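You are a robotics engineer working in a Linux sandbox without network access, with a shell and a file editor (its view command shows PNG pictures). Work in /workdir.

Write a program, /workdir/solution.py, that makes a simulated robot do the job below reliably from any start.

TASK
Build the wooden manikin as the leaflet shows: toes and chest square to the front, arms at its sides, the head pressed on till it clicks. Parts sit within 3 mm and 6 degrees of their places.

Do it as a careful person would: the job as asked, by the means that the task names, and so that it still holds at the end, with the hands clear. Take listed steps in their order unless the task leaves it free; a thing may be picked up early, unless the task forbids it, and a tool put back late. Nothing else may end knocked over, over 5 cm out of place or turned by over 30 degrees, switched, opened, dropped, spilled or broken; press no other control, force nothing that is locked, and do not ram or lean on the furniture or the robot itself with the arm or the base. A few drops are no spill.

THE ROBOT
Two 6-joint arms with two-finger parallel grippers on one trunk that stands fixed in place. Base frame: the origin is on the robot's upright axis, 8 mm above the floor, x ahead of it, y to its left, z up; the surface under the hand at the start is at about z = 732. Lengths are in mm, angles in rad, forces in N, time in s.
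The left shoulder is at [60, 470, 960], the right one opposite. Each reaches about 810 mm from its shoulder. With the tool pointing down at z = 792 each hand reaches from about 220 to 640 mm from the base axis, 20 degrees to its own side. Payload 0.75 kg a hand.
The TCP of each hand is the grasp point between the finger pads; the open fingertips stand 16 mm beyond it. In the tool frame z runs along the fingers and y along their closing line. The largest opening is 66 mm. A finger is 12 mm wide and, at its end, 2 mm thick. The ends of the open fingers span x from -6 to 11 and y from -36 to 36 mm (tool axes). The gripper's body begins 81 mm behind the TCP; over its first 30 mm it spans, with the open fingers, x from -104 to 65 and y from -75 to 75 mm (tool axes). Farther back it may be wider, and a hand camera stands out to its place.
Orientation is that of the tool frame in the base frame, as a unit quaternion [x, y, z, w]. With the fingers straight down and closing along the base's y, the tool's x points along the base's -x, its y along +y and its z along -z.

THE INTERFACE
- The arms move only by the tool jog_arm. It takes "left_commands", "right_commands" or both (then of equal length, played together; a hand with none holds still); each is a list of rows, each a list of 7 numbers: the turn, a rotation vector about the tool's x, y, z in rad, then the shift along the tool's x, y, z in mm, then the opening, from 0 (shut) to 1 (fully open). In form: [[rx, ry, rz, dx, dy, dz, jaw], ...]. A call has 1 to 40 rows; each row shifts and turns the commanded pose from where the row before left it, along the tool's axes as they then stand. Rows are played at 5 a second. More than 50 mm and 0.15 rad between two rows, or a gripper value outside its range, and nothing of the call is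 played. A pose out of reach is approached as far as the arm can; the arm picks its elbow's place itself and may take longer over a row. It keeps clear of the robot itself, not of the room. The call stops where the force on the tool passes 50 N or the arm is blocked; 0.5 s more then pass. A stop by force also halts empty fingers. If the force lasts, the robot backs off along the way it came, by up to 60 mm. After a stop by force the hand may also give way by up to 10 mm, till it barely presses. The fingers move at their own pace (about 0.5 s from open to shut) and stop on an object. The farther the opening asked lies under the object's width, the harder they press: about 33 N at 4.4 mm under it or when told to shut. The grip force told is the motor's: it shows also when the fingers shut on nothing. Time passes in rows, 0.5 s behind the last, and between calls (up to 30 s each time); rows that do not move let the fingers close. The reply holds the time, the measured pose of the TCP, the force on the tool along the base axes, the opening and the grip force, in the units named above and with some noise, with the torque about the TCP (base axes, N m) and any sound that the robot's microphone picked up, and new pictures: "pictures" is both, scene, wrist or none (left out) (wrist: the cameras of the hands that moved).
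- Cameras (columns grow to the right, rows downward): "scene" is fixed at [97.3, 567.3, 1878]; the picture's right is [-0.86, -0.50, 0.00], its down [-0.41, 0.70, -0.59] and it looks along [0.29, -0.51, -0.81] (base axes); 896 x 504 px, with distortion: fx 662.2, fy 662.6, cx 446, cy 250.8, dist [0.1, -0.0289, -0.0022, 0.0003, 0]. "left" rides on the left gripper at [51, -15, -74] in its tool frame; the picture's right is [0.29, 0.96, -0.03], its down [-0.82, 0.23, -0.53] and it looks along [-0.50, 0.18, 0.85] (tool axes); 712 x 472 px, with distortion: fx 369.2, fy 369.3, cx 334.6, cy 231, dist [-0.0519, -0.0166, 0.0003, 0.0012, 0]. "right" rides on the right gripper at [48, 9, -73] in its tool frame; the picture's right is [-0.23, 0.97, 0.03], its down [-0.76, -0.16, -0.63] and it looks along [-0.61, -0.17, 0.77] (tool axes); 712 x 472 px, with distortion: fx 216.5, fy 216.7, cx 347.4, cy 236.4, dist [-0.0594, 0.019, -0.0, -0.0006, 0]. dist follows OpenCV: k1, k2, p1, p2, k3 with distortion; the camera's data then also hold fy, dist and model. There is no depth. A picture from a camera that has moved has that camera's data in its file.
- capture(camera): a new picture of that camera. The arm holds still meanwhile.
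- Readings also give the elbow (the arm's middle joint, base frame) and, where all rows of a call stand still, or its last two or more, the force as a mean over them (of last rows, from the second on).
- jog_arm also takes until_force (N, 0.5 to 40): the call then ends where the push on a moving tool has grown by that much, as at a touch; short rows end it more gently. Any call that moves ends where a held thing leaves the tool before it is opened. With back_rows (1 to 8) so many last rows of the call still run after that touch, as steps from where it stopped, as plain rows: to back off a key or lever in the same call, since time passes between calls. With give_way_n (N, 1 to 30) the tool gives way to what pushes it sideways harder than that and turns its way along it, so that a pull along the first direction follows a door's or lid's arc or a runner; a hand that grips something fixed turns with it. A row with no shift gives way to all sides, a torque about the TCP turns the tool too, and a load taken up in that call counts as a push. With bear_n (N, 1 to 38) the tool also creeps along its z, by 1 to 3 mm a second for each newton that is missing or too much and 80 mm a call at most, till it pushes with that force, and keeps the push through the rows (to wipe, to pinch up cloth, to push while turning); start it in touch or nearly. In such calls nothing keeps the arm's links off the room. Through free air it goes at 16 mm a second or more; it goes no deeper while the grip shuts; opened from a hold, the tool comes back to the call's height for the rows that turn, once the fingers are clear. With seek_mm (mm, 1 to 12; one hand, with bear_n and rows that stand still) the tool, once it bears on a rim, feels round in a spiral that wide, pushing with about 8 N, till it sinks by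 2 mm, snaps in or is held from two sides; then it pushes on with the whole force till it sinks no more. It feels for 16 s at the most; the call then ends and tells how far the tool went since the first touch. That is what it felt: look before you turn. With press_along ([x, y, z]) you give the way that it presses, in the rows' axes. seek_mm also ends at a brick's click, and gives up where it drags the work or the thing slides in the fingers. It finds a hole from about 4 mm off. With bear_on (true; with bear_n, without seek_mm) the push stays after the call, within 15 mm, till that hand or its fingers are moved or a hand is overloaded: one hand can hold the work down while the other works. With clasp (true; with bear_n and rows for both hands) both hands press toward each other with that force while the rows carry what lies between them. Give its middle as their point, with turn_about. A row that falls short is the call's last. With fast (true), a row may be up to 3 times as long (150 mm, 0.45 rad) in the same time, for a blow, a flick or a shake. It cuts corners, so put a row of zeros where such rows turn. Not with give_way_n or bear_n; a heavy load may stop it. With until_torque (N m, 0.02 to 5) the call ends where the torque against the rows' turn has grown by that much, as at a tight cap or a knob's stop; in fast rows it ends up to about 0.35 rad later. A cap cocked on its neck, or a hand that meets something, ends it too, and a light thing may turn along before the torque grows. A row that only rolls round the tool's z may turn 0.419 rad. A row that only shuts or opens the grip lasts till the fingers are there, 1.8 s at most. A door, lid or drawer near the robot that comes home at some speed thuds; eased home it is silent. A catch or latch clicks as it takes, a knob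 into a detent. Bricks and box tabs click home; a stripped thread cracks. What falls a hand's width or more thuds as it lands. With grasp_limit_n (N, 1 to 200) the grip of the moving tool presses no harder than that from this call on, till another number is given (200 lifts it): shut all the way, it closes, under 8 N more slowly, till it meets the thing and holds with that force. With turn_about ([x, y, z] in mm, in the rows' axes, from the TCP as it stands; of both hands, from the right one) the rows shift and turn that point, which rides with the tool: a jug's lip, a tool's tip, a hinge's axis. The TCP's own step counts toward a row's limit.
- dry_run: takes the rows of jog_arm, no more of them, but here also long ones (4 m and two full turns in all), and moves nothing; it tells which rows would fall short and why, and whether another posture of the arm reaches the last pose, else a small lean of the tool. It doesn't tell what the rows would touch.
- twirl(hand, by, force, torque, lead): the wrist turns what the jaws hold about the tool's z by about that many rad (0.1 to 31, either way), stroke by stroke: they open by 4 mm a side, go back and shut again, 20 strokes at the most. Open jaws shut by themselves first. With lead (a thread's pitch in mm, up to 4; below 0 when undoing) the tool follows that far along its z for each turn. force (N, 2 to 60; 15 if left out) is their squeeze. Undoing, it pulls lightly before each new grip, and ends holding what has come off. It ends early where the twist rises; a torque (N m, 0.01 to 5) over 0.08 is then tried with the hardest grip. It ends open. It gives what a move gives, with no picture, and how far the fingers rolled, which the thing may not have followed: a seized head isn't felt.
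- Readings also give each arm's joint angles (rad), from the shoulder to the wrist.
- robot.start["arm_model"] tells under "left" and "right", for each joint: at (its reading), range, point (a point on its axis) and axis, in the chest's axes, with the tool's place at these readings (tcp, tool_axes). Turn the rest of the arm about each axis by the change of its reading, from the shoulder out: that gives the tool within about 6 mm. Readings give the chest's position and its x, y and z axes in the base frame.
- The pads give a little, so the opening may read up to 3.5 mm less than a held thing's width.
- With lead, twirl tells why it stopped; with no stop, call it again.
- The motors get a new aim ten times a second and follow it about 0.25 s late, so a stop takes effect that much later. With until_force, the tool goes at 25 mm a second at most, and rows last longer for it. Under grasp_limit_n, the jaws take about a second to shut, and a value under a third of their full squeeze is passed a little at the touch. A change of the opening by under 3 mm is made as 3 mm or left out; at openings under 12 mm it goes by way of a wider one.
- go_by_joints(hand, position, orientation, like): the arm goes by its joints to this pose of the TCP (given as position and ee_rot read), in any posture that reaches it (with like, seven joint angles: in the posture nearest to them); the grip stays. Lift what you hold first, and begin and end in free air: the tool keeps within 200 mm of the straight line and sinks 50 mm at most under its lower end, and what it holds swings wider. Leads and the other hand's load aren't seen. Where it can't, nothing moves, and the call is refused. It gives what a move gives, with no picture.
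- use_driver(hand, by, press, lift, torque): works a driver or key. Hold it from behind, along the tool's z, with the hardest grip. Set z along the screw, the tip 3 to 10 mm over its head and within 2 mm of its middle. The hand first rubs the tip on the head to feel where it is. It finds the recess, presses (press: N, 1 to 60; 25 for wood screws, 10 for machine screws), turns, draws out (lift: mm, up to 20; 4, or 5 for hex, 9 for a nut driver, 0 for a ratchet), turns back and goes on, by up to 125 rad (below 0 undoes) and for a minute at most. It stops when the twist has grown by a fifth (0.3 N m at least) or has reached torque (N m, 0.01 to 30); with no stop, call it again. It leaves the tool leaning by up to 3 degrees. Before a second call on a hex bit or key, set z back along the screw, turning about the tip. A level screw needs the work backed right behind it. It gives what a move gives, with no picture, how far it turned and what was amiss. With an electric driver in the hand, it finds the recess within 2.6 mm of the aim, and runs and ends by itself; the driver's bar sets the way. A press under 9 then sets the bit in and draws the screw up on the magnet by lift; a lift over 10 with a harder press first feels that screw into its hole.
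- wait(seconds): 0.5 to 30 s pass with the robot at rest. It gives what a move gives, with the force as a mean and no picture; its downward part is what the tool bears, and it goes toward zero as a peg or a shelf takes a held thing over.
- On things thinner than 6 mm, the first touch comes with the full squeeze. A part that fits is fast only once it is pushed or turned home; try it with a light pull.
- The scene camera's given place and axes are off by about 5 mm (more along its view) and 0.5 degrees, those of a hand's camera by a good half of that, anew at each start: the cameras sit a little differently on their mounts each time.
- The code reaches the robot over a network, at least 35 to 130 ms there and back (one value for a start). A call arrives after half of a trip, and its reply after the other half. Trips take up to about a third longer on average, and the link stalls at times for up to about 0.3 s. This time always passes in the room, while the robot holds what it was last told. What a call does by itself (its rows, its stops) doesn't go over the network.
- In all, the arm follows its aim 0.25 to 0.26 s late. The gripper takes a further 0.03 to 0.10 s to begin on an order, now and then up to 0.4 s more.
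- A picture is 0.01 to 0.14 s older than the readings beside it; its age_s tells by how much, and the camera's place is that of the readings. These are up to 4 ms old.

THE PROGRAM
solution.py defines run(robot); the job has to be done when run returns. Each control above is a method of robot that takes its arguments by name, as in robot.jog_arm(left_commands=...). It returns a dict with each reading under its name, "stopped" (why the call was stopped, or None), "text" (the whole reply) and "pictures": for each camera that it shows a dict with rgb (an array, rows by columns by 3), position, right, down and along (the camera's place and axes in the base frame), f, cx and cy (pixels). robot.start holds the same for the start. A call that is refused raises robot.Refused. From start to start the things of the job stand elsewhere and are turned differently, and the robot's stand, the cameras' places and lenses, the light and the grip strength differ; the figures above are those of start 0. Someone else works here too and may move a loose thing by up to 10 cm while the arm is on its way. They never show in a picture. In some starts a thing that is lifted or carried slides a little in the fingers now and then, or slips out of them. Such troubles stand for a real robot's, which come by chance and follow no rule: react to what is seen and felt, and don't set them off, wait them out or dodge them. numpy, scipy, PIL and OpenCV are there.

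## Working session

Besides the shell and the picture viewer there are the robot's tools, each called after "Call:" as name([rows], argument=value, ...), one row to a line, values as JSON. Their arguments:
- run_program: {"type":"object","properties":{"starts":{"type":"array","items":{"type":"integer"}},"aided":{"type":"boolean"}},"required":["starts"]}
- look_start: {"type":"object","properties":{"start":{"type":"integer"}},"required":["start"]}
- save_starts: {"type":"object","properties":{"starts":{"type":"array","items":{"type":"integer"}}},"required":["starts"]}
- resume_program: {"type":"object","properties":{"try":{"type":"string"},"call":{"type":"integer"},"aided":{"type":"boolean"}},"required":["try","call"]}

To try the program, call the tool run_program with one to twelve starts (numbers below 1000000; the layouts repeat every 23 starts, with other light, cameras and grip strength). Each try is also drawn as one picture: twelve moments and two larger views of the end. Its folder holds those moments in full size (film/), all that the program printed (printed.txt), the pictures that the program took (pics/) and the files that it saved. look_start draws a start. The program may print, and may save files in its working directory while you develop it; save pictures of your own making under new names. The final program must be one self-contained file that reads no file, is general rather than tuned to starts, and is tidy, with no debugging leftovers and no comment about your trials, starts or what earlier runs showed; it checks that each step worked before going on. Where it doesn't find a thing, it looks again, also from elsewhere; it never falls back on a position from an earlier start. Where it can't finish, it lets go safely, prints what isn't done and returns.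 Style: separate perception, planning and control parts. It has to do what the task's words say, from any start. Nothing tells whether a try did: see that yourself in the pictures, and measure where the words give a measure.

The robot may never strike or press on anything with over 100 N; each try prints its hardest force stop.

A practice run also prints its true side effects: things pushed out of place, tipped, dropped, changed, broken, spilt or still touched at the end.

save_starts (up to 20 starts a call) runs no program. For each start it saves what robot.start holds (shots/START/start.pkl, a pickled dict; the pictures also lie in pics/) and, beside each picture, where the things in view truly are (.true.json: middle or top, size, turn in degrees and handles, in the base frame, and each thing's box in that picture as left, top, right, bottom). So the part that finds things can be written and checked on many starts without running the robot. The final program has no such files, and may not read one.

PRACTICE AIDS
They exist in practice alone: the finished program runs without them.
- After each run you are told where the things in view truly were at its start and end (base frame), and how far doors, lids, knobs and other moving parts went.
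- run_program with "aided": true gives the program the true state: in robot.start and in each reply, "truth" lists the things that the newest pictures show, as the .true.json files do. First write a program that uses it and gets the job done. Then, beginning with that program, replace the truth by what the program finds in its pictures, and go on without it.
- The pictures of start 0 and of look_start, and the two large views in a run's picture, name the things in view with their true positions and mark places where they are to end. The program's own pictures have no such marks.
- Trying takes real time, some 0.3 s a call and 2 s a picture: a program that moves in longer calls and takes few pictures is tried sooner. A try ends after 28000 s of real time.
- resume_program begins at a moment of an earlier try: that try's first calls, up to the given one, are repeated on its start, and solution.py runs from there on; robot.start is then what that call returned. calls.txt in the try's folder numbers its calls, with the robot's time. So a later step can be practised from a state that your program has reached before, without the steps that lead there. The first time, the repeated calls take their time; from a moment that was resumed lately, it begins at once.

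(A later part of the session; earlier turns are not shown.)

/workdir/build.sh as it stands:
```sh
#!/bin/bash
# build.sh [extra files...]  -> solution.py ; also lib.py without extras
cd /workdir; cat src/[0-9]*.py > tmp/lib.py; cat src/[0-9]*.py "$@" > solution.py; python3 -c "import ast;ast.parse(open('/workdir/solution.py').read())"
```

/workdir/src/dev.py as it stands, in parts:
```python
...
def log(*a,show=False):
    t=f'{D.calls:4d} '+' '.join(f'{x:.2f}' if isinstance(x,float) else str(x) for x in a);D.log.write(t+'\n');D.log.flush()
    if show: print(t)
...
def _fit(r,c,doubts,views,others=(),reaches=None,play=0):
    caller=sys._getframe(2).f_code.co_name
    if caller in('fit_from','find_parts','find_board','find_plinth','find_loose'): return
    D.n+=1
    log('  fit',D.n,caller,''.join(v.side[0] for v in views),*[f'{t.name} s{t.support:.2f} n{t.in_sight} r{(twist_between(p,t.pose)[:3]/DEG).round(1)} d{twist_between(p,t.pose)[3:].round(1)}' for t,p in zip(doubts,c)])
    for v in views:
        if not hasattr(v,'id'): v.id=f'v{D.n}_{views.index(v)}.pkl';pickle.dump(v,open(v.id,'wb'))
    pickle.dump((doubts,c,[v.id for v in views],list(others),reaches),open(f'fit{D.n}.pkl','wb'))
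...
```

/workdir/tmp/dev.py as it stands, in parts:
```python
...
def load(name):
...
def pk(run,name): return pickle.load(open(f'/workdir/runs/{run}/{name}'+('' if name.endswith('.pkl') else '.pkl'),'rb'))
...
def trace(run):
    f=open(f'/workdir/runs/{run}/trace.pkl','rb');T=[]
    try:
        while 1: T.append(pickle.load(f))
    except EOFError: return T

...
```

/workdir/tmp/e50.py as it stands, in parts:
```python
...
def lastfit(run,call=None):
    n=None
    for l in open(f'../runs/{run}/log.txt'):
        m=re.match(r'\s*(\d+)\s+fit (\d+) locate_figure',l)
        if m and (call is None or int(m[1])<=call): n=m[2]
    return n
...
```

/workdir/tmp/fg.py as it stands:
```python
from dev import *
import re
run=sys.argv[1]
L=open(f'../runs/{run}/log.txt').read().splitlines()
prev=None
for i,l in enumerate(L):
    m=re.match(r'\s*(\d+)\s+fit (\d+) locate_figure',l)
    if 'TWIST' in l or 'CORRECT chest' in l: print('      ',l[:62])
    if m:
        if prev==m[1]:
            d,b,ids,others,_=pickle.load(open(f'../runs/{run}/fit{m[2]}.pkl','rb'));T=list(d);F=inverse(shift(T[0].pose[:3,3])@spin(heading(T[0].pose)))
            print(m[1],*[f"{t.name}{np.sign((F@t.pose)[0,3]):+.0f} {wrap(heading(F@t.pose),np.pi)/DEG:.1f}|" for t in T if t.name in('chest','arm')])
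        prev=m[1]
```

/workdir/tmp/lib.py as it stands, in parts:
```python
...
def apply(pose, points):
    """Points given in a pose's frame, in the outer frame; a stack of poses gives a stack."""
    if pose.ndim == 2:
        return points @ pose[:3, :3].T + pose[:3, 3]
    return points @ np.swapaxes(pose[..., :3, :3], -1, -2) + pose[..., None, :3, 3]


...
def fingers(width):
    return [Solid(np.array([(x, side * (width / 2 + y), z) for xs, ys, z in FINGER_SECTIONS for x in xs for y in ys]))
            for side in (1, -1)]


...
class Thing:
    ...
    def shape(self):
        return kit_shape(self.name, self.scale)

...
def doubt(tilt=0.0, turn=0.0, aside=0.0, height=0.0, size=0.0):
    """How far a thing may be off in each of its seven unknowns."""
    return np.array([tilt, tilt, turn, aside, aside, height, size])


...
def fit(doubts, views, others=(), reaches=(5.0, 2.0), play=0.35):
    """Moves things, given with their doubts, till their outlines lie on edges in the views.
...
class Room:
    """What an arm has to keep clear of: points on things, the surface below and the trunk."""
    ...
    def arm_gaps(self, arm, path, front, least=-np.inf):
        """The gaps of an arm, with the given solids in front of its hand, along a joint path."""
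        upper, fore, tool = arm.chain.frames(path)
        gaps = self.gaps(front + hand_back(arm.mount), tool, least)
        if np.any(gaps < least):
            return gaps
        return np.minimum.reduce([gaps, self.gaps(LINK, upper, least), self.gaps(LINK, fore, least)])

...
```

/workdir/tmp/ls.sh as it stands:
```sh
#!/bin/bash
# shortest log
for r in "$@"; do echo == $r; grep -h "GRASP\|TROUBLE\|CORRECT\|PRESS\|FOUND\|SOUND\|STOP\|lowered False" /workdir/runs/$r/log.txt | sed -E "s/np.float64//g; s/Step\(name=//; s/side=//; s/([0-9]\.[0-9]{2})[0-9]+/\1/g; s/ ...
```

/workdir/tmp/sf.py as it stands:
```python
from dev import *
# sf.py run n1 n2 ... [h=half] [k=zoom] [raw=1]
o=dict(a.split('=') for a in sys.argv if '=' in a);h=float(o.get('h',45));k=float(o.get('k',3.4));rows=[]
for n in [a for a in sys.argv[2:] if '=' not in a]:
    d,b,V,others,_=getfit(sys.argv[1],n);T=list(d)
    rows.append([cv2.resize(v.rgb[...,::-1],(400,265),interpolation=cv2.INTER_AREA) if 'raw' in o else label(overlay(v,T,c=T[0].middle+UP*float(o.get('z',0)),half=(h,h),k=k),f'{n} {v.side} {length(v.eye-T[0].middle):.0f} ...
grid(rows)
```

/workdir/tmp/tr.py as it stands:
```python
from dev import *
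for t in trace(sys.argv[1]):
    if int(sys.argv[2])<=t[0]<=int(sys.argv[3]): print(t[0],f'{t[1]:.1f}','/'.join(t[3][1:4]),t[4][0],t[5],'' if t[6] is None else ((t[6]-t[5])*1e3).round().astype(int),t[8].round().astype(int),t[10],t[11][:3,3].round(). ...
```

Call:
run_program(starts=[241,242,247,271])

```text
start 241: the program ran to its end; ended at 1915 s after 1023 calls; force stops 0; side effects: none; picture: runs/056_start241/film.png
truly, at the start (base frame, mm): manikin plinth middle [357.0, -137.0, 827.0], turned 179.0 degrees; manikin shin middle [454.0, 123.0, 780.0], turned -180.0 degrees; manikin thigh middle [530.0, -31.0, 781.0], turned -157.0 degrees; manikin shin middle [461.0, -372.0, 780.0], turned 88.0 degrees; manikin thigh middle [343.0, -269.0, 781.0], turned -68.0 degrees; hip block middle [445.0, 33.0, 807.0], turned 17.0 degrees; waist ball middle [422.0, -253.0, 759.0], turned -104.0 degrees; chest block middle [364.0, 95.0, 776.0], turned 50.0 degrees; manikin arm middle [531.0, 78.0, 821.0], turned -89.0 degrees; manikin arm middle [513.0, -331.0, 821.0], turned -89.0 degrees; manikin head middle [499.0, -278.0, 762.0], turned -9.0 degrees; manikin board middle [439.0, -140.0, 811.0], turned -90.0 degrees; teal t-shirt middle [594.0, -559.0, 777.0], its own corners (two of the hem, then the upper outer ends) [[533.0, -561.0, 746.0], [587.0, -557.0, 746.0], [625.0, -661.0, 746.0], [546.0, -480.0, 746.0]], the middle of its top edge [678.0, -571.0, 748.0], 19% lying open; shirt basket middle [591.0, -570.0, 770.0], turned -92.0 degrees; folded teal t-shirt middle [593.0, 345.0, 791.0]; manikin leaflet middle [744.0, -72.0, 874.0], turned -97.0 degrees
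truly, at the end (base frame, mm): manikin plinth middle [357.0, -137.0, 827.0], turned 179.0 degrees; manikin shin middle [345.0, -125.0, 799.0], turned 176.0 degrees; manikin thigh middle [369.0, -138.0, 858.0], turned 133.0 degrees; manikin shin middle [369.0, -126.0, 799.0], turned 178.0 degrees; manikin thigh middle [344.0, -137.0, 858.0], turned 100.0 degrees; hip block middle [357.0, -137.0, 943.0], turned -2.0 degrees; waist ball middle [357.0, -137.0, 928.0], turned 101.0 degrees; chest block middle [356.0, -137.0, 961.0], turned -3.0 degrees; manikin arm middle [322.0, -136.0, 921.0], turned 180.0 degrees; manikin arm middle [391.0, -138.0, 921.0], turned -1.0 degrees; manikin head middle [356.0, -137.0, 1009.0], turned -88.0 degrees; folded teal t-shirt middle [593.0, 345.0, 791.0]; folded teal t-shirt middle [591.0, 339.0, 771.0]; teal t-shirt middle [594.0, -559.0, 777.0], its own corners (two of the hem, then the upper outer ends) [[533.0, -561.0, 746.0], [587.0, -557.0, 746.0], [625.0, -661.0, 746.0], [546.0, -480.0, 746.0]], the middle of its top edge [678.0, -571.0, 748.0], 19% lying open; manikin board middle [439.0, -141.0, 811.0], turned -90.0 degrees
 326 INSPECTED True shin+ -1.4, shin- -0.1 
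 874 SOUND heard: snap
1023 INSPECTED True arm+ 0.0, arm- -0.1, chest -1.0, shin+ -2.2, shin- -0.1 
done: the manikin is built and its head has clicked
1023 END 2551s

start 242: the program ran to its end; ended at 2633 s after 1467 calls; force stops 0; side effects: none; picture: runs/056_start242/film.png
truly, at the start (base frame, mm): manikin plinth middle [326.0, -25.0, 826.0], turned 83.0 degrees; manikin shin middle [367.0, 83.0, 779.0], turned 174.0 degrees; manikin thigh middle [593.0, 57.0, 780.0], turned 74.0 degrees; manikin shin middle [395.0, -274.0, 779.0], turned -64.0 degrees; manikin thigh middle [409.0, -195.0, 780.0], turned -162.0 degrees; hip block middle [490.0, 139.0, 805.0], turned 11.0 degrees; waist ball middle [522.0, 74.0, 757.0], turned -147.0 degrees; chest block middle [460.0, 183.0, 774.0], turned 102.0 degrees; manikin arm middle [558.0, 147.0, 819.0], turned -94.0 degrees; manikin arm middle [510.0, -262.0, 819.0], turned -94.0 degrees; manikin head middle [513.0, -200.0, 761.0], turned -113.0 degrees; manikin board middle [450.0, -65.0, 810.0], turned -94.0 degrees
truly, at the end (base frame, mm): manikin plinth middle [362.0, -28.0, 826.0], turned 84.0 degrees; manikin shin middle [375.0, -17.0, 797.0], turned 84.0 degrees; manikin thigh middle [364.0, -15.0, 857.0], turned 51.0 degrees; manikin shin middle [372.0, -42.0, 797.0], turned 83.0 degrees; manikin thigh middle [361.0, -40.0, 857.0], turned -59.0 degrees; hip block middle [362.0, -27.0, 943.0], turned -94.0 degrees; waist ball middle [362.0, -27.0, 928.0], turned 141.0 degrees; chest block middle [362.0, -27.0, 961.0], turned 84.0 degrees; manikin arm middle [358.0, -61.0, 920.0], turned -97.0 degrees; manikin arm middle [366.0, 7.0, 920.0], turned 83.0 degrees;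 manikin head middle [362.0, -27.0, 1008.0], turned -36.0 degrees; teal t-shirt middle [590.0, -508.0, 776.0], its own corners (two of the hem, then the upper outer ends) [[529.0, -505.0, 745.0], [583.0, -505.0, 745.0], [613.0, -612.0, 744.0], [548.0, -426.0, 744.0]], the middle of its top edge [673.0, -527.0, 747.0], 19% lying open; shirt basket middle [586.0, -519.0, 772.0], turned -96.0 degrees
 384 INSPECTED True shin+ -1.0, shin- -0.8 
trouble: the chest is no longer where it was
trouble: the fingers closed to 42 mm on the chest, which is 37 mm wide
1109 SOUND heard: snap
1467 INSPECTED True arm+ -2.6, arm- -0.9, chest -0.1, shin+ -0.2, shin- -1.3 
done: the manikin is built and its head has clicked
1467 END 3603s

start 247: the program ran to its end; ended at 1778 s after 968 calls; force stops 0; side effects: none; picture: runs/056_start247/film.png
truly, at the start (base frame, mm): manikin plinth middle [362.0, 2.0, 829.0], turned 25.0 degrees; manikin shin middle [608.0, 103.0, 782.0], turned 151.0 degrees; manikin thigh middle [535.0, 164.0, 783.0], turned 17.0 degrees; manikin shin middle [464.0, -227.0, 782.0], turned 84.0 degrees; manikin thigh middle [541.0, -127.0, 783.0], turned 61.0 degrees; hip block middle [347.0, 160.0, 809.0], turned 74.0 degrees; waist ball middle [352.0, 101.0, 760.0], turned 43.0 degrees; chest block middle [465.0, 206.0, 778.0], turned -19.0 degrees; manikin arm middle [581.0, 163.0, 822.0], turned -96.0 degrees; manikin arm middle [513.0, -242.0, 822.0], turned -96.0 degrees; manikin head middle [519.0, -196.0, 764.0], turned -101.0 degrees; manikin board middle [463.0, -44.0, 813.0], turned -97.0 degrees; folded teal t-shirt middle [680.0, 406.0, 792.0]; folded teal t-shirt middle [683.0, 401.0, 772.0]; folded teal t-shirt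 middle [684.0, 410.0, 752.0]
truly, at the end (base frame, mm): manikin plinth middle [363.0, 0.0, 829.0], turned 24.0 degrees; manikin shin middle [379.0, -5.0, 800.0], turned 24.0 degrees; manikin thigh middle [352.0, -5.0, 859.0], turned 3.0 degrees; manikin shin middle [357.0, -15.0, 800.0], turned 23.0 degrees; manikin thigh middle [375.0, 5.0, 859.0], turned 85.0 degrees; hip block middle [363.0, 0.0, 945.0], turned 23.0 degrees; waist ball middle [362.0, 0.0, 931.0], turned -66.0 degrees; chest block middle [362.0, 0.0, 963.0], turned -157.0 degrees; manikin arm middle [331.0, -13.0, 923.0], turned -157.0 degrees; manikin arm middle [394.0, 14.0, 923.0], turned 22.0 degrees; manikin head middle [363.0, 1.0, 1011.0], turned -52.0 degrees; teal t-shirt middle [610.0, -485.0, 779.0], its own corners (two of the hem, then the upper outer ends) [[549.0, -484.0, 748.0], [603.0, -482.0, 748.0], [638.0, -587.0, 747.0], [564.0, -405.0, 747.0]], the middle of its top edge [694.0, -499.0, 750.0], 19% lying open; shirt basket middle [607.0, -496.0, 772.0], turned -93.0 degrees
 325 INSPECTED True shin+ -0.4, shin- -1.1 
 908 SOUND heard: snap
 968 INSPECTED True arm+ -1.5, arm- 0.1, chest -0.3, shin+ 0.4, shin- -0.5 
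done: the manikin is built and its head has clicked
 968 END 2422s

start 271: the program ran to its end; ended at 1945 s after 1079 calls; force stops 0; side effects: none; picture: runs/056_start271/film.png
truly, at the start (base frame, mm): manikin plinth middle [332.0, -81.0, 817.0], turned -1.0 degrees; manikin shin middle [646.0, -216.0, 742.0], turned -154.0 degrees; manikin thigh middle [619.0, 132.0, 763.0], turned -79.0 degrees; manikin shin middle [575.0, 13.0, 772.0], turned 59.0 degrees; manikin thigh middle [430.0, -320.0, 773.0], turned -96.0 degrees; hip block middle [369.0, 105.0, 798.0], turned -125.0 degrees; waist ball middle [556.0, -389.0, 741.0], turned -165.0 degrees; chest block middle [559.0, -155.0, 768.0], turned -136.0 degrees; manikin arm middle [570.0, 86.0, 811.0], turned -95.0 degrees; manikin arm middle [514.0, -305.0, 811.0], turned -95.0 degrees; manikin head middle [501.0, -224.0, 766.0], turned 85.0 degrees; manikin board middle [461.0, -115.0, 802.0], turned -95.0 degrees; teal t-shirt middle [580.0, -547.0, 770.0], its own corners (two of the hem, then the upper outer ends) [[519.0, -544.0, 739.0], [573.0, -544.0, 739.0], [605.0, -650.0, 739.0], [537.0, -465.0, 739.0]], the middle of its top edge [663.0, -564.0, 741.0], 19% lying open; folded teal t-shirt middle [685.0, 277.0, 784.0]; shirt basket middle [576.0, -558.0, 764.0], turned -95.0 degrees; folded teal t-shirt middle [681.0, 272.0, 764.0]
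truly, at the end (base frame, mm): manikin plinth middle [375.0, -89.0, 817.0], turned -1.0 degrees; manikin shin middle [386.0, -101.0, 790.0], turned -2.0 degrees; manikin thigh middle [362.0, -89.0, 847.0], turned -57.0 degrees; manikin shin middle [362.0, -100.0, 790.0], turned -2.0 degrees; manikin thigh middle [387.0, -89.0, 847.0], turned -47.0 degrees; hip block middle [374.0, -89.0, 929.0], turned 179.0 degrees; waist ball middle [375.0, -90.0, 915.0], turned -79.0 degrees; chest block middle [374.0, -90.0, 946.0], turned 178.0 degrees; manikin arm middle [407.0, -91.0, 907.0], turned 0.0 degrees; manikin arm middle [341.0, -88.0, 907.0], turned 177.0 degrees; manikin head middle [374.0, -90.0, 993.0], turned 82.0 degrees; teal t-shirt middle [580.0, -547.0, 770.0], its own corners (two of the hem, then the upper outer ends) [[519.0, -544.0, 739.0], [573.0, -544.0, 739.0], [605.0, -650.0, 739.0], [537.0, -465.0, 739.0]], the middle of its top edge [663.0, -564.0, 741.0], 19% lying open
trouble: the shin is not seen where it should be
 476 INSPECTED True shin+ -1.7, shin- -1.2 
1019 SOUND heard: snap
1079 INSPECTED True arm+ 2.0, arm- -1.4, chest -0.6, shin+ -0.8, shin- -0.3 
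done: the manikin is built and its head has clicked
1079 END 2510s
```

```bash
cd /workdir; cat > tmp/lt.sh <<'E'
#!/bin/bash
# only the unusual lines
/workdir/tmp/ls.sh "$@" | grep -v " push\|FOUND\|PRESS\|snap\|c[0-9]\.[0-9] w[0-9.]* -> '" | cut -c1-105
E
chmod +x tmp/lt.sh; tmp/lt.sh 056_start241 056_start242 056_start247 056_start271; cd tmp; python3 fg.py 056_start242
```

```text
== 056_start241
 610 G arm left c13.2 w11.2 -> None
 759 G head right c15.0 w26.5 -> ((96.01), (-32.51), 10.0)
 934 CORRECT arm 1 h0.4 a0.7 turn-3.0 tilt3.8 
 956 CORRECT arm -1 h0.4 a0.7 turn5.7 tilt4.0 
== 056_start242
 180 G plinth right c1.0 w28.0 -> [-31.1 -86.92 10. ]
 510 G hip left c14.9 w3.8 -> 'hip', 0)
 517 TROUBLE the chest is no longer where it was fetch grasp reach
 695 G chest left c17.6 w37.0 -> None
 710 TROUBLE the fingers closed to 42 mm on the chest, which is 37 mm wide fetch grasp
 770 G chest left c16.1 w37.0 -> None
 858 G arm left c11.4 w15.3 -> 'arm', -1)
 898 lowered False h7.6 a1.5 turn-0.0 tilt0.4 [ 6.9 -8.9 2.5]
 988 G head right c15.6 w26.7 -> ((168.82), (-16.51), 10.0)
1169 CORRECT chest 0 h-0.7 a1.1 turn-3.9 tilt0.3 
1239 CORRECT arm -1 h0.3 a0.6 turn7.8 tilt4.2 
1261 CORRECT arm 1 h0.4 a0.8 turn4.3 tilt3.9 
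1324 CORRECT chest 0 h-0.4 a0.8 turn-3.2 tilt0.4 
1394 CORRECT arm 1 h0.1 a0.7 turn4.9 tilt4.1 
== 056_start247
 484 lowered False h14.6 a0.6 turn-0.0 tilt0.1 [-0.3 2.7 5.7]
 638 G arm left c15.4 w15.3 -> None
 799 G head right c18.6 w26.6 -> ((204.30), (-10.61), 10.0)
== 056_start271
 180 G plinth right c0.2 w26.9 -> [-18.55 -89.66 10. ]
 230 G shin right c25.3 w15.5 -> None
 237 TROUBLE the shin is not seen where it should be fetch grasp reach require_seen
 294 G shin right c20.4 w15.5 -> None
 476 G thigh left c12.2 w20.4 -> 'thigh', -1)
 770 G arm left c15.5 w14.7 -> None
 929 G head right c13.8 w25.6 -> None
384
1169 chest+1 -3.9| arm-1 2.7| arm+1 0.4|
       1169 CORRECT chest 0 h-0.7 a1.1 turn-3.9 tilt0.3 
1239 chest+1 -1.1| arm-1 8.0| arm+1 3.8|
       1239 TWIST right -7.79 cost 3.1 dir [-0.22 -0.   -0.97] [ 0. -
       1264 TWIST left -4.30 cost 4.1 dir [-0.22  0.   -0.97] [ 0. -1
1324 chest+1 -3.2| arm-1 -1.4| arm+1 -0.1|
       1324 CORRECT chest 0 h-0.4 a0.8 turn-3.2 tilt0.4 
1394 chest+1 0.2| arm-1 0.5| arm+1 5.1|
1467 chest+1 -0.1| arm-1 -0.6| arm+1 -2.3|
```

```bash
cd /workdir && f(){ awk -v a=$2 -v b=$3 '$1>=a && $1<=b' runs/$1/log.txt | sed 's/np.float64//g; s/  */ /g' | cut -c1-130 | grep -v "locate_on_seat [lr]* plinth"; }; f 056_start242 695 712; f 056_start242 770 800; f 056_start271 230 310; cd tmp; python3 sf.py 056_start242 $(awk '$1>=695 && $1<=712 && $2=="fit" {n=$3} END{print n}' ../runs/056_start242/log.txt) h=60 k=2.6; cp m1.png m2.png; python3 sf.py 056_start271 $(awk '$1>=230 && $1<=238 && $2=="fit" {n=$3} END{print n}' ../runs/056_start271/log.txt) h=60 k=2.6; python3 -c "
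import cv2,numpy as np
cv2.imwrite('m1.png',np.hstack([cv2.imread('m2.png'),cv2.imread('m1.png')]))"
```

```text
 695 GRASP chest left cost 17.6 w37.0 at [406. 150. 762.] dir [ 0.58 -0.19 -0.79] -> None
 702 fit 65 reach ll chest s0.53 n350 r[-0.7 1.5 -0.1] d[-0.2 -0.7 0.2]
 706 fit 66 reach lll chest s0.51 n529 r[ 0. -0.1 -0. ] d[ 0.1 0.2 -0.1]
 710 TROUBLE the fingers closed to 42 mm on the chest, which is 37 mm wide fetch grasp
 770 fit 67 take_stock llllllllrrrrrrrrr board s0.70 n2073 r[ 0. 0. -0.] d[0.3 0. 0. ]
 770 FOUND arm0.69 arm0.65 head0.62 chest0.58
 770 CHECKPOINT 1332.90 1447s cpu 132s
 770 GRASP chest left cost 16.1 w37.0 at [407. 150. 761.] dir [ 0.28 -0.12 -0.95] -> None
 777 fit 68 reach ll chest s0.51 n365 r[ 0.3 3.3 -0.1] d[-0.9 -0.6 2.2]
 781 fit_from 1 chest 0.44 174
 781 fit 69 reach lll chest s0.46 n537 r[ 0.4 -0.1 -0.1] d[ 0.4 0.2 -0.6]
 785 closed 37.70 err [-0.46 2.54 3.03]
 788 fit 70 has_slipped l chest s0.48 n169 r[ 1.9 0.5 -2.9] d[1.3 0.7 0.3]
 799 fit 71 locate_held lrr chest s0.58 n501 r[-0.2 -4.5 1.7] d[ 1.2 -0.9 0.8]
 799 GRASP chest right cost 0.2 w29.2 at [ 416. -32. 1142.] dir [ 0.23 0.71 -0.66] -> Step(name='chest', side=0)
 230 GRASP shin right cost 25.3 w15.5 at [ 650. -226. 742.] dir [ 0.21 -0.02 -0.98] -> None
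 237 fit 7 reach rr shin s0.08 n205 r[ 0.2 3.5 -8.9] d[4.5 5.6 2.4]
 237 TROUBLE the shin is not seen where it should be fetch grasp reach require_seen
 294 fit 8 take_stock llllllllrrrrrrrrr board s0.66 n1874 r[ 0. -0. 0.1] d[0.2 0.5 0. ]
 294 FOUND thigh0.86 thigh0.79 waist0.75 hip0.78 shin0.67 head0.66 arm0.74 chest0.66 arm0.67 shin0.74
 294 CHECKPOINT 530.20 544s cpu 107s
 294 GRASP shin right cost 20.4 w15.5 at [ 630. -281. 742.] dir [ 0.37 -0.07 -0.93] -> None
 301 fit 9 reach rr shin s0.83 n233 r[-0.2 -0.7 0.2] d[ 0. -0.5 -0.5]
 305 fit 10 reach rrr shin s0.80 n352 r[ 0.1 -0.2 0. ] d[-0. 0.1 0.2]
 310 closed 15.20 err [-0.41 -0.48 0.4 ]
```

View /workdir/tmp/m1.png

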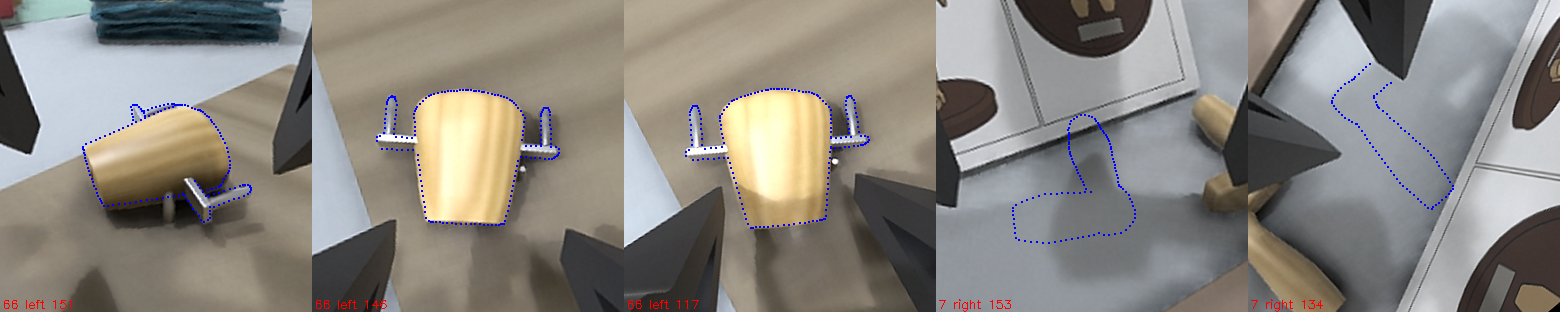

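```bash
cd /workdir/tmp; python3 - <<'E'
from dev import *
import re
run='056_start242';j=pk(run,'ck180');C=[p for p in j.scene.loose if p.name=='chest'][0]
for l in open(f'../runs/{run}/log.txt'):
    m=re.match(r'\s*(\d+)\s+fit (\d+) ',l)
    if m and 180<int(m[1])<=517:
        for f in sorted(glob.glob(f'../runs/{run}/v{m[2]}_*.pkl')):
            v=pickle.load(open(f,'rb'));t=replace(C);fit({t:doubt(.02,.05,2,1)},[v])
            if t.in_sight>60: print(m[1],v.side[0],f'{t.support:.2f}',end=' | ')
print()
room=Room(apply(C.pose,C.shape.skin),lambda p:0*p[...,2])
for t in trace(run):
    if 180<t[0]<=517:
        a=j.rig.arms[t[4]=='right'];g=room.arm_gaps(a,t[5],fingers(round(t[10])))[0]
        if g<30: print(t[0],t[3][1:4],t[4],g)
E
```

```text
187 r 0.64 | 191 r 0.58 | 201 r 0.65 | 212 r 0.63 | 236 r 0.65 | 236 l 0.72 | 269 r 0.68 | 269 r 0.71 | 299 r 0.44 | 309 r 0.53 | 331 r 0.68 | 384 l 0.78 | 384 r 0.68 | 414 r 0.69 | 414 r 0.76 | 449 r 0.70 | 449 r 0.74 | 517 l 0.00 | 
360 ['follow', 'travel', 'go'] left 23.123451261147835
361 ['look_at', 'watch', 'deliver'] left 23.13376304665954
453 ['follow', 'travel', 'go'] right 22.09602143249853
456 ['set_jaw', 'reach', 'grasp'] right 22.06986258293955
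511 ['follow', 'travel', 'go'] left 23.20961198682466
512 ['look_at', 'reach', 'grasp'] left 22.875853464806234
514 ['set_jaw', 'reach', 'grasp'] left 24.749612974455857
```

```bash
cd /workdir/tmp; python3 - <<'E'
from dev import *
import re
run='056_start242';j=pk(run,'ck770');C=[p for p in j.scene.loose if p.name=='chest'][0]
for l in open(f'../runs/{run}/log.txt'):
    m=re.match(r'\s*(\d+)\s+fit (\d+) ',l)
    if m and 440<int(m[1])<=517:
        for f in sorted(glob.glob(f'../runs/{run}/v{m[2]}_*.pkl')):
            v=pickle.load(open(f,'rb'));t=replace(C);fit({t:doubt(.02,.05,2,1)},[v])
            if t.in_sight>30: print(m[1],v.side[0],f'{t.support:.2f}',end=' | ')
E
python3 tr.py 056_start242 452 459 | cut -c1-36,95-170; python3 tr.py 056_start242 510 516 | cut -c1-36,95-170; cd ..; ./build.sh src/dev.py
```

```text
449 r 0.15 | 449 r 0.19 | 507 l 0.07 | 517 l 0.60 | 517 l 0.49 | 452 782.6 set_jaw/rest/fetch l [-0.20 -1] 66.0 [ 306  404 1078]
453 789.0 follow/travel/go r [ 1.16  2] 66.0 [ 357 -183  790]
454 790.0 look_at/reach/grasp l [-0. 0 -1] 66.0 [ 306  404 1078]
456 791.2 set_jaw/reach/grasp r [ 1. 2] 32.0 [ 357 -182  789]
457 795.8 follow/travel/go r [ 0.84 -3 -3  1] 32.0 [ 392 -188  843]
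458 796.8 reach/grasp/fetch l [-0.25 -2] 66.0 [ 306  404 1078]
510 882.2 set_jaw/rest/fetch r [ 0.2 [-1 -1 -2] 66.0 [ 303 -415 1079]
511 891.2 follow/travel/go l [-0.91 -5  7  1] 66.0 [460 107 816]
512 892.3 look_at/reach/grasp l [-0.] [-6  8  1] 66.0 [460 107 815]
514 893.7 set_jaw/reach/grasp l [-0.] [-4  6  1] 13.9 [460 107 816]
515 898.9 follow/travel/go l [-0.46 -5  2  0] 13.9 [489 166 848]
516 899.9 reach/grasp/fetch l [-0.46  0] 13.9 [490 166 847]
```

Call:
run_program(starts=[249,250,251,252])

```text
start 249: the program ran to its end; ended at 1123 s after 626 calls; force stops 0; side effects: none; picture: runs/057_start249/film.png
truly, at the start (base frame, mm): manikin plinth middle [305.0, -39.0, 817.0], turned -144.0 degrees; manikin shin middle [574.0, 158.0, 770.0], turned -77.0 degrees; manikin thigh middle [394.0, 170.0, 772.0], turned 141.0 degrees; manikin shin middle [440.0, -76.0, 770.0], turned -138.0 degrees; manikin thigh middle [456.0, -10.0, 772.0], turned 103.0 degrees; hip block middle [433.0, 47.0, 797.0], turned -167.0 degrees; waist ball middle [555.0, -340.0, 739.0], turned -130.0 degrees; chest block middle [558.0, -108.0, 766.0], turned -34.0 degrees; manikin arm middle [539.0, 135.0, 810.0], turned -95.0 degrees; manikin arm middle [483.0, -267.0, 810.0], turned -95.0 degrees; manikin head middle [482.0, -204.0, 753.0], turned -54.0 degrees; manikin board middle [428.0, -73.0, 801.0], turned -95.0 degrees; teal t-shirt middle [565.0, -507.0, 768.0], its own corners (two of the hem, then the upper outer ends) [[505.0, -504.0, 737.0], [559.0, -503.0, 737.0], [590.0, -610.0, 737.0], [523.0, -425.0, 737.0]], the middle of its top edge [649.0, -524.0, 739.0], 19% lying open
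truly, at the end (base frame, mm): manikin plinth middle [343.0, -34.0, 817.0], turned -146.0 degrees; manikin shin middle [346.0, -18.0, 789.0], turned -144.0 degrees; manikin thigh middle [353.0, -27.0, 847.0], turned 1.0 degrees; manikin shin middle [327.0, -31.0, 789.0], turned -148.0 degrees; manikin thigh middle [333.0, -41.0, 847.0], turned 87.0 degrees; hip block middle [343.0, -34.0, 932.0], turned -147.0 degrees; waist ball middle [555.0, -340.0, 739.0], turned -130.0 degrees; chest block middle [558.0, -108.0, 766.0], turned -34.0 degrees; manikin arm middle [539.0, 136.0, 810.0], turned -94.0 degrees; manikin arm middle [483.0, -266.0, 810.0], turned -94.0 degrees; manikin head middle [482.0, -204.0, 753.0], turned -52.0 degrees; manikin board middle [428.0, -73.0, 801.0], turned -95.0 degrees; teal t-shirt middle [565.0, -507.0, 768.0], its own corners (two of the hem, then the upper outer ends) [[505.0, -504.0, 737.0], [559.0, -503.0, 737.0], [590.0, -610.0, 737.0], [523.0, -425.0, 737.0]], the middle of its top edge [649.0, -524.0, 739.0], 19% lying open; shirt basket middle [562.0, -518.0, 763.0], turned -96.0 degrees
 385 INSPECTED True shin+ -1.6, shin- 2.7 
trouble: the left arm finds no free way
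trouble: the left arm finds no free way
trouble: the left arm finds no free way
trouble: the left arm finds no free way
trouble: the left arm finds no free way
not done: waist not in place; chest not in place; arm not in place; arm not in place; head not in place; the head has not clicked
 626 END 1290s

start 250: the program ran to its end; ended at 1492 s after 857 calls; force stops 0; side effects: none; picture: runs/057_start250/film.png
truly, at the start (base frame, mm): manikin plinth middle [448.0, -10.0, 832.0], turned -103.0 degrees; manikin shin middle [491.0, 79.0, 785.0], turned -5.0 degrees; manikin thigh middle [501.0, 230.0, 786.0], turned 1.0 degrees; manikin shin middle [321.0, -81.0, 754.0], turned -6.0 degrees; manikin thigh middle [545.0, -247.0, 786.0], turned -38.0 degrees; hip block middle [385.0, 234.0, 812.0], turned -164.0 degrees; waist ball middle [355.0, 154.0, 754.0], turned -128.0 degrees; chest block middle [613.0, -182.0, 781.0], turned -92.0 degrees; manikin arm middle [600.0, 202.0, 825.0], turned -93.0 degrees; manikin arm middle [560.0, -203.0, 825.0], turned -93.0 degrees; manikin head middle [525.0, -191.0, 767.0], turned 32.0 degrees; manikin board middle [497.0, -10.0, 816.0], turned -93.0 degrees
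truly, at the end (base frame, mm): manikin plinth middle [448.0, -10.0, 832.0], turned -103.0 degrees; manikin shin middle [434.0, -19.0, 803.0], turned -103.0 degrees; manikin thigh middle [451.0, 2.0, 862.0], turned -88.0 degrees; manikin shin middle [439.0, 5.0, 803.0], turned -103.0 degrees; manikin thigh middle [446.0, -22.0, 862.0], turned -33.0 degrees; hip block middle [448.0, -10.0, 947.0], turned 78.0 degrees; waist ball middle [355.0, 154.0, 754.0], turned -128.0 degrees; chest block middle [613.0, -182.0, 781.0], turned -92.0 degrees; manikin arm middle [600.0, 203.0, 825.0], turned -92.0 degrees; manikin arm middle [560.0, -203.0, 825.0], turned -92.0 degrees; manikin head middle [525.0, -190.0, 767.0], turned 34.0 degrees
 329 INSPECTED True shin+ -0.2, shin- -0.8 
trouble: the fingers closed to 0 mm on the waist, which is 22 mm wide
trouble: the fingers closed to 0 mm on the waist, which is 22 mm wide
trouble: the fingers closed to 0 mm on the waist, which is 22 mm wide
trouble: the fingers closed to 0 mm on the waist, which is 22 mm wide
trouble: the fingers closed to 0 mm on the waist, which is 22 mm wide
not done: waist not in place; chest not in place; arm not in place; arm not in place; head not in place; the head has not clicked
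 857 END 1398s

start 251: the program ran to its end; ended at 2087 s after 1142 calls; force stops 0; side effects: none; picture: runs/057_start251/film.png
truly, at the start (base frame, mm): manikin plinth middle [368.0, -12.0, 826.0], turned 120.0 degrees; manikin shin middle [610.0, -4.0, 773.0], turned 74.0 degrees; manikin thigh middle [312.0, 171.0, 774.0], turned -91.0 degrees; manikin shin middle [430.0, -232.0, 782.0], turned -89.0 degrees; manikin thigh middle [465.0, -120.0, 783.0], turned -70.0 degrees; hip block middle [419.0, 227.0, 807.0], turned -48.0 degrees; waist ball middle [546.0, -267.0, 753.0], turned 173.0 degrees; chest block middle [350.0, -133.0, 779.0], turned -81.0 degrees; manikin arm middle [539.0, 204.0, 820.0], turned -87.0 degrees; manikin arm middle [536.0, -176.0, 820.0], turned -87.0 degrees; manikin head middle [545.0, -128.0, 766.0], turned 28.0 degrees; manikin board middle [461.0, -2.0, 811.0], turned -88.0 degrees
truly, at the end (base frame, mm): manikin plinth middle [369.0, -12.0, 826.0], turned 120.0 degrees; manikin shin middle [384.0, -16.0, 800.0], turned 120.0 degrees; manikin thigh middle [363.0, -2.0, 854.0], turned 14.0 degrees; manikin shin middle [373.0, 3.0, 800.0], turned 118.0 degrees; manikin thigh middle [374.0, -22.0, 854.0], turned 15.0 degrees; hip block middle [369.0, -12.0, 934.0], turned 120.0 degrees; waist ball middle [369.0, -12.0, 920.0], turned -32.0 degrees; chest block middle [369.0, -13.0, 950.0], turned -58.0 degrees; manikin arm middle [386.0, -40.0, 913.0], turned -59.0 degrees; manikin arm middle [352.0, 15.0, 913.0], turned 120.0 degrees; manikin head middle [369.0, -12.0, 995.0], turned -40.0 degrees; teal t-shirt middle [633.0, -427.0, 782.0], its own corners (two of the hem, then the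 upper outer ends) [[573.0, -431.0, 751.0], [626.0, -424.0, 751.0], [670.0, -527.0, 751.0], [581.0, -351.0, 751.0]], the middle of its top edge [718.0, -434.0, 753.0], 19% lying open
 323 INSPECTED True shin+ -0.7, shin- 1.4 
trouble: the arm is not seen where it should be
1013 SOUND heard: snap
1142 INSPECTED True arm+ -0.5, arm- -0.0, chest 2.2, shin+ -0.8, shin- 0.7 
done: the manikin is built and its head has clicked
1142 END 2769s

start 252: the program ran to its end; ended at 1712 s after 897 calls; force stops 0; side effects: none; picture: runs/057_start252/film.png
truly, at the start (base frame, mm): manikin plinth middle [299.0, -104.0, 821.0], turned -75.0 degrees; manikin shin middle [543.0, -211.0, 780.0], turned -143.0 degrees; manikin thigh middle [451.0, 87.0, 781.0], turned 156.0 degrees; manikin shin middle [438.0, -237.0, 780.0], turned 87.0 degrees; manikin thigh middle [361.0, -236.0, 781.0], turned -38.0 degrees; hip block middle [603.0, 35.0, 795.0], turned 82.0 degrees; waist ball middle [444.0, -76.0, 761.0], turned 79.0 degrees; chest block middle [430.0, -421.0, 767.0], turned -9.0 degrees; manikin arm middle [548.0, 57.0, 817.0], turned -95.0 degrees; manikin arm middle [497.0, -314.0, 817.0], turned -95.0 degrees; manikin head middle [472.0, -284.0, 764.0], turned 17.0 degrees; manikin board middle [446.0, -135.0, 809.0], turned -95.0 degrees
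truly, at the end (base frame, mm): manikin plinth middle [350.0, -112.0, 823.0], turned -76.0 degrees; manikin shin middle [343.0, -125.0, 797.0], turned -74.0 degrees; manikin thigh middle [348.0, -100.0, 851.0], turned 158.0 degrees; manikin shin middle [338.0, -103.0, 797.0], turned -74.0 degrees; manikin thigh middle [354.0, -122.0, 851.0], turned -167.0 degrees; hip block middle [351.0, -111.0, 929.0], turned 104.0 degrees; waist ball middle [351.0, -111.0, 916.0], turned 81.0 degrees; chest block middle [430.0, -421.0, 767.0], turned -9.0 degrees; manikin arm middle [548.0, 57.0, 817.0], turned -94.0 degrees; manikin arm middle [497.0, -313.0, 817.0], turned -94.0 degrees; manikin head middle [472.0, -284.0, 764.0], turned 19.0 degrees; teal t-shirt middle [596.0, -551.0, 781.0], its own corners (two of the hem, then the upper outer ends) [[536.0, -551.0, 750.0], [590.0, -548.0, 749.0], [626.0, -653.0, 749.0], [550.0, -471.0, 749.0]], the middle of its top edge [681.0, -564.0, 751.0], 19% lying open
trouble: the shin is no longer where it was
 439 INSPECTED True shin+ 1.5, shin- 1.4 
trouble: the chest is not found
trouble: the chest is not found
trouble: the chest is not found
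trouble: the chest is not found
trouble: the chest is not found
not done: chest not in place; arm not in place; arm not in place; head not in place; the head has not clicked
 897 END 1770s
```

```bash
cd /workdir; f(){ awk -v a=$2 -v b=$3 '$1>=a && $1<=b' runs/$1/log.txt | sed 's/np.float64//g; s/  */ /g' | cut -c1-150 | grep -v "locate_on_seat [lr]* plinth"; }; f 057_start249 560 630; cd tmp;  python3 tr.py 057_start249 610 627 | cut -c1-170; cd ..; echo; grep "FOUND\|GRASP waist" runs/057_start250/log.txt | cut -c1-130 | head -6; grep FOUND runs/057_start252/log.txt | cut -c1-130| head -5
```

```text
 564 aimed h17.2 a0.2 turn0.2 tilt0.7
 567 lowered False h16.1 a2.2 turn-0.0 tilt0.7 [-0.1 0.4 2.2]
 577 fit 55 locate_held lrr hip s0.71 n452 r[ 0.3 -0.7 0. ] d[0.3 0.1 0.2]
 577 fit 57 locate_on_seat lrr hip s0.71 n452 r[0. 0.2 0.5] d[-0.1 0.2 -0.2] plinth s0.81 n415 r[-0.1 0.1 0. ] d[-0. -0.1 0.1]
 577 measured h15.9 a2.3 turn0.9 tilt0.8 rise 16.12
 588 fit 58 locate_held lrr hip s0.73 n458 r[-0. -0.2 -0.3] d[ 0. -0.2 0.2]
 588 fit 60 locate_on_seat lrr hip s0.73 n458 r[-0. 0. 0.] d[0.1 0.1 0.1] plinth s0.75 n392 r[-0.1 0.2 0. ] d[-0. -0. -0.1]
 588 measured h28.6 a3.1 turn0.1 tilt1.5 rise 16.12
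 598 aimed h17.8 a0.3 turn0.5 tilt0.5
 605 lowered True h6.4 a0.4 turn0.0 tilt0.1 [ 3.6 -11.7 -0.9]
 607 fit 61 has_slipped l hip s0.81 n149 r[ 0.4 -0.4 -0.6] d[-0. 0.3 0. ]
 609 lowered True h0.4 a1.1 turn0.0 tilt0.0 [-1.9 4.2 3.4]
 621 fit 63 locate_on_seat lrr hip s0.67 n525 r[ 0.2 -0.1 0.8] d[-0.2 0.2 -0.1] plinth s0.84 n415 r[ 0.1 0. -0. ] d[ 0.1 -0.1 0. ]
 621 PLACED hip 0 h0.2 a0.3 turn2.1 tilt0.2 1283s 
 621 CHECKPOINT 1110.90 1283s cpu 146s
 621 TROUBLE the left arm finds no free way fetch rest go find_route
 622 TROUBLE the left arm finds no free way take_stock rest go find_route
 623 TROUBLE the left arm finds no free way take_stock rest go find_route
 624 TROUBLE the left arm finds no free way take_stock rest go find_route
 625 TROUBLE the left arm finds no free way take_stock rest go find_route
 626 END 1290s
610 1089.9 set_jaw/let_go/set_down l [-1.27  1.06  0.49  0.66  1.74 -1.75] [ -2 -21  28   2 -14 -12] [ 0 -1  2] 41.2 [343 -39 906]
611 1094.1 follow/slide/let_go l [-1.32  1.07  0.33  0.67  1.84 -1.71] [ -2 -75  50  -2 -28 -20] [ 0  3 -1] 41.2 [317 -53 949]
612 1095.1 watch/deliver/fetch l [-1.32  1.07  0.33  0.67  1.84 -1.71] [ -2 -75  50  -2 -28 -20] [ 0  2 -3] 41.2 [317 -53 949]
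614 1099.8 follow/travel/go r [ 0.57  0.77  1.18  0.94  1.53 -1.97] [  3  -7 -11   7   1  -5] [-6 -5  0] 66.0 [393 -69 911]
615 1100.9 look_at/watch/deliver l [-1.32  1.07  0.33  0.67  1.84 -1.71] [ -1 -75  50  -2 -28 -20] [ 0  0 -2] 41.2 [317 -53 949]
617 1103.5 follow/travel/go r [ 0.67  0.99  0.61  0.73  1.82 -2.88] [  4 -11 -11   0   4   0] [-8 -6 -1] 66.0 [400 -41 926]
618 1104.6 look_at/watch/deliver l [-1.32  1.07  0.33  0.67  1.84 -1.71] [ -1 -75  50  -2 -28 -20] [ 0  0 -2] 41.2 [317 -53 949]
620 1110.1 follow/travel/go r [ 0.26 -0.47  1.97 -0.    1.47  0.  ] [ -8 -22   1  -1  -3   1] [4 2 2] 66.0 [ 307 -409 1082]
621 1110.9 rest/watch/deliver r [ 0.25 -0.47  1.97 -0.    1.47  0.  ]  [ 0  0 -1] 66.0 [ 307 -409 1082]
622 1113.4 work/run/run l [-1.32  1.07  0.33  0.67  1.84 -1.71] [ -1 -75  50  -2 -28 -20] [ 0  0 -2] 41.2 [317 -53 949]
623 1115.7 work/run/run l [-1.32  1.07  0.33  0.67  1.84 -1.71] [ -1 -75  50  -2 -28 -20] [ 0  0 -2] 41.2 [317 -53 950]
624 1118.0 work/run/run l [-1.32  1.07  0.33  0.67  1.84 -1.71] [ -1 -75  50  -2 -28 -20] [ 0  0 -2] 41.2 [317 -53 950]
625 1120.3 work/run/run l [-1.32  1.07  0.33  0.67  1.84 -1.71] [ -1 -75  50  -2 -28 -20] [ 0  0 -2] 41.2 [317 -53 950]
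626 1122.6 work/run/run l [-1.32  1.07  0.33  0.67  1.84 -1.71] [ -1 -75  50  -2 -28 -20] [ 0  0 -2] 41.2 [317 -53 950]

  94 FOUND waist0.81 hip0.78 thigh0.74 thigh0.74 shin0.70 shin0.69 arm0.66 arm0.67 chest0.68 head0.58
 180 FOUND waist0.82 hip0.79 thigh0.75 thigh0.75 shin0.72 shin0.71 arm0.66 arm0.67 chest0.68 head0.57
 512 GRASP waist left cost 8.2 w22.1 at [355. 155. 752.] dir [ 0.51 -0.02 -0.86] -> Step(name='waist', side=0)
 591 FOUND waist0.82 arm0.71 arm0.67 chest0.67 head0.58
 591 GRASP waist left cost 8.5 w22.1 at [355. 156. 752.] dir [ 0.51 -0.02 -0.86] -> Step(name='waist', side=0)
 673 FOUND waist0.80 arm0.69 arm0.68 chest0.69 head0.57
  94 FOUND thigh0.70 waist0.63 thigh0.68 shin0.68 hip0.72 arm0.57 arm0.55
 180 FOUND thigh0.72 waist0.69 thigh0.70 shin0.72 hip0.75 arm0.56 arm0.57 head0.49 shin0.51
 244 FOUND thigh0.70 waist0.64 thigh0.68 shin0.73 hip0.76 arm0.61 arm0.57 head0.60 shin0.69
 731 FOUND arm0.57 arm0.62 head0.59
 785 FOUND arm0.60 arm0.56 head0.52
```

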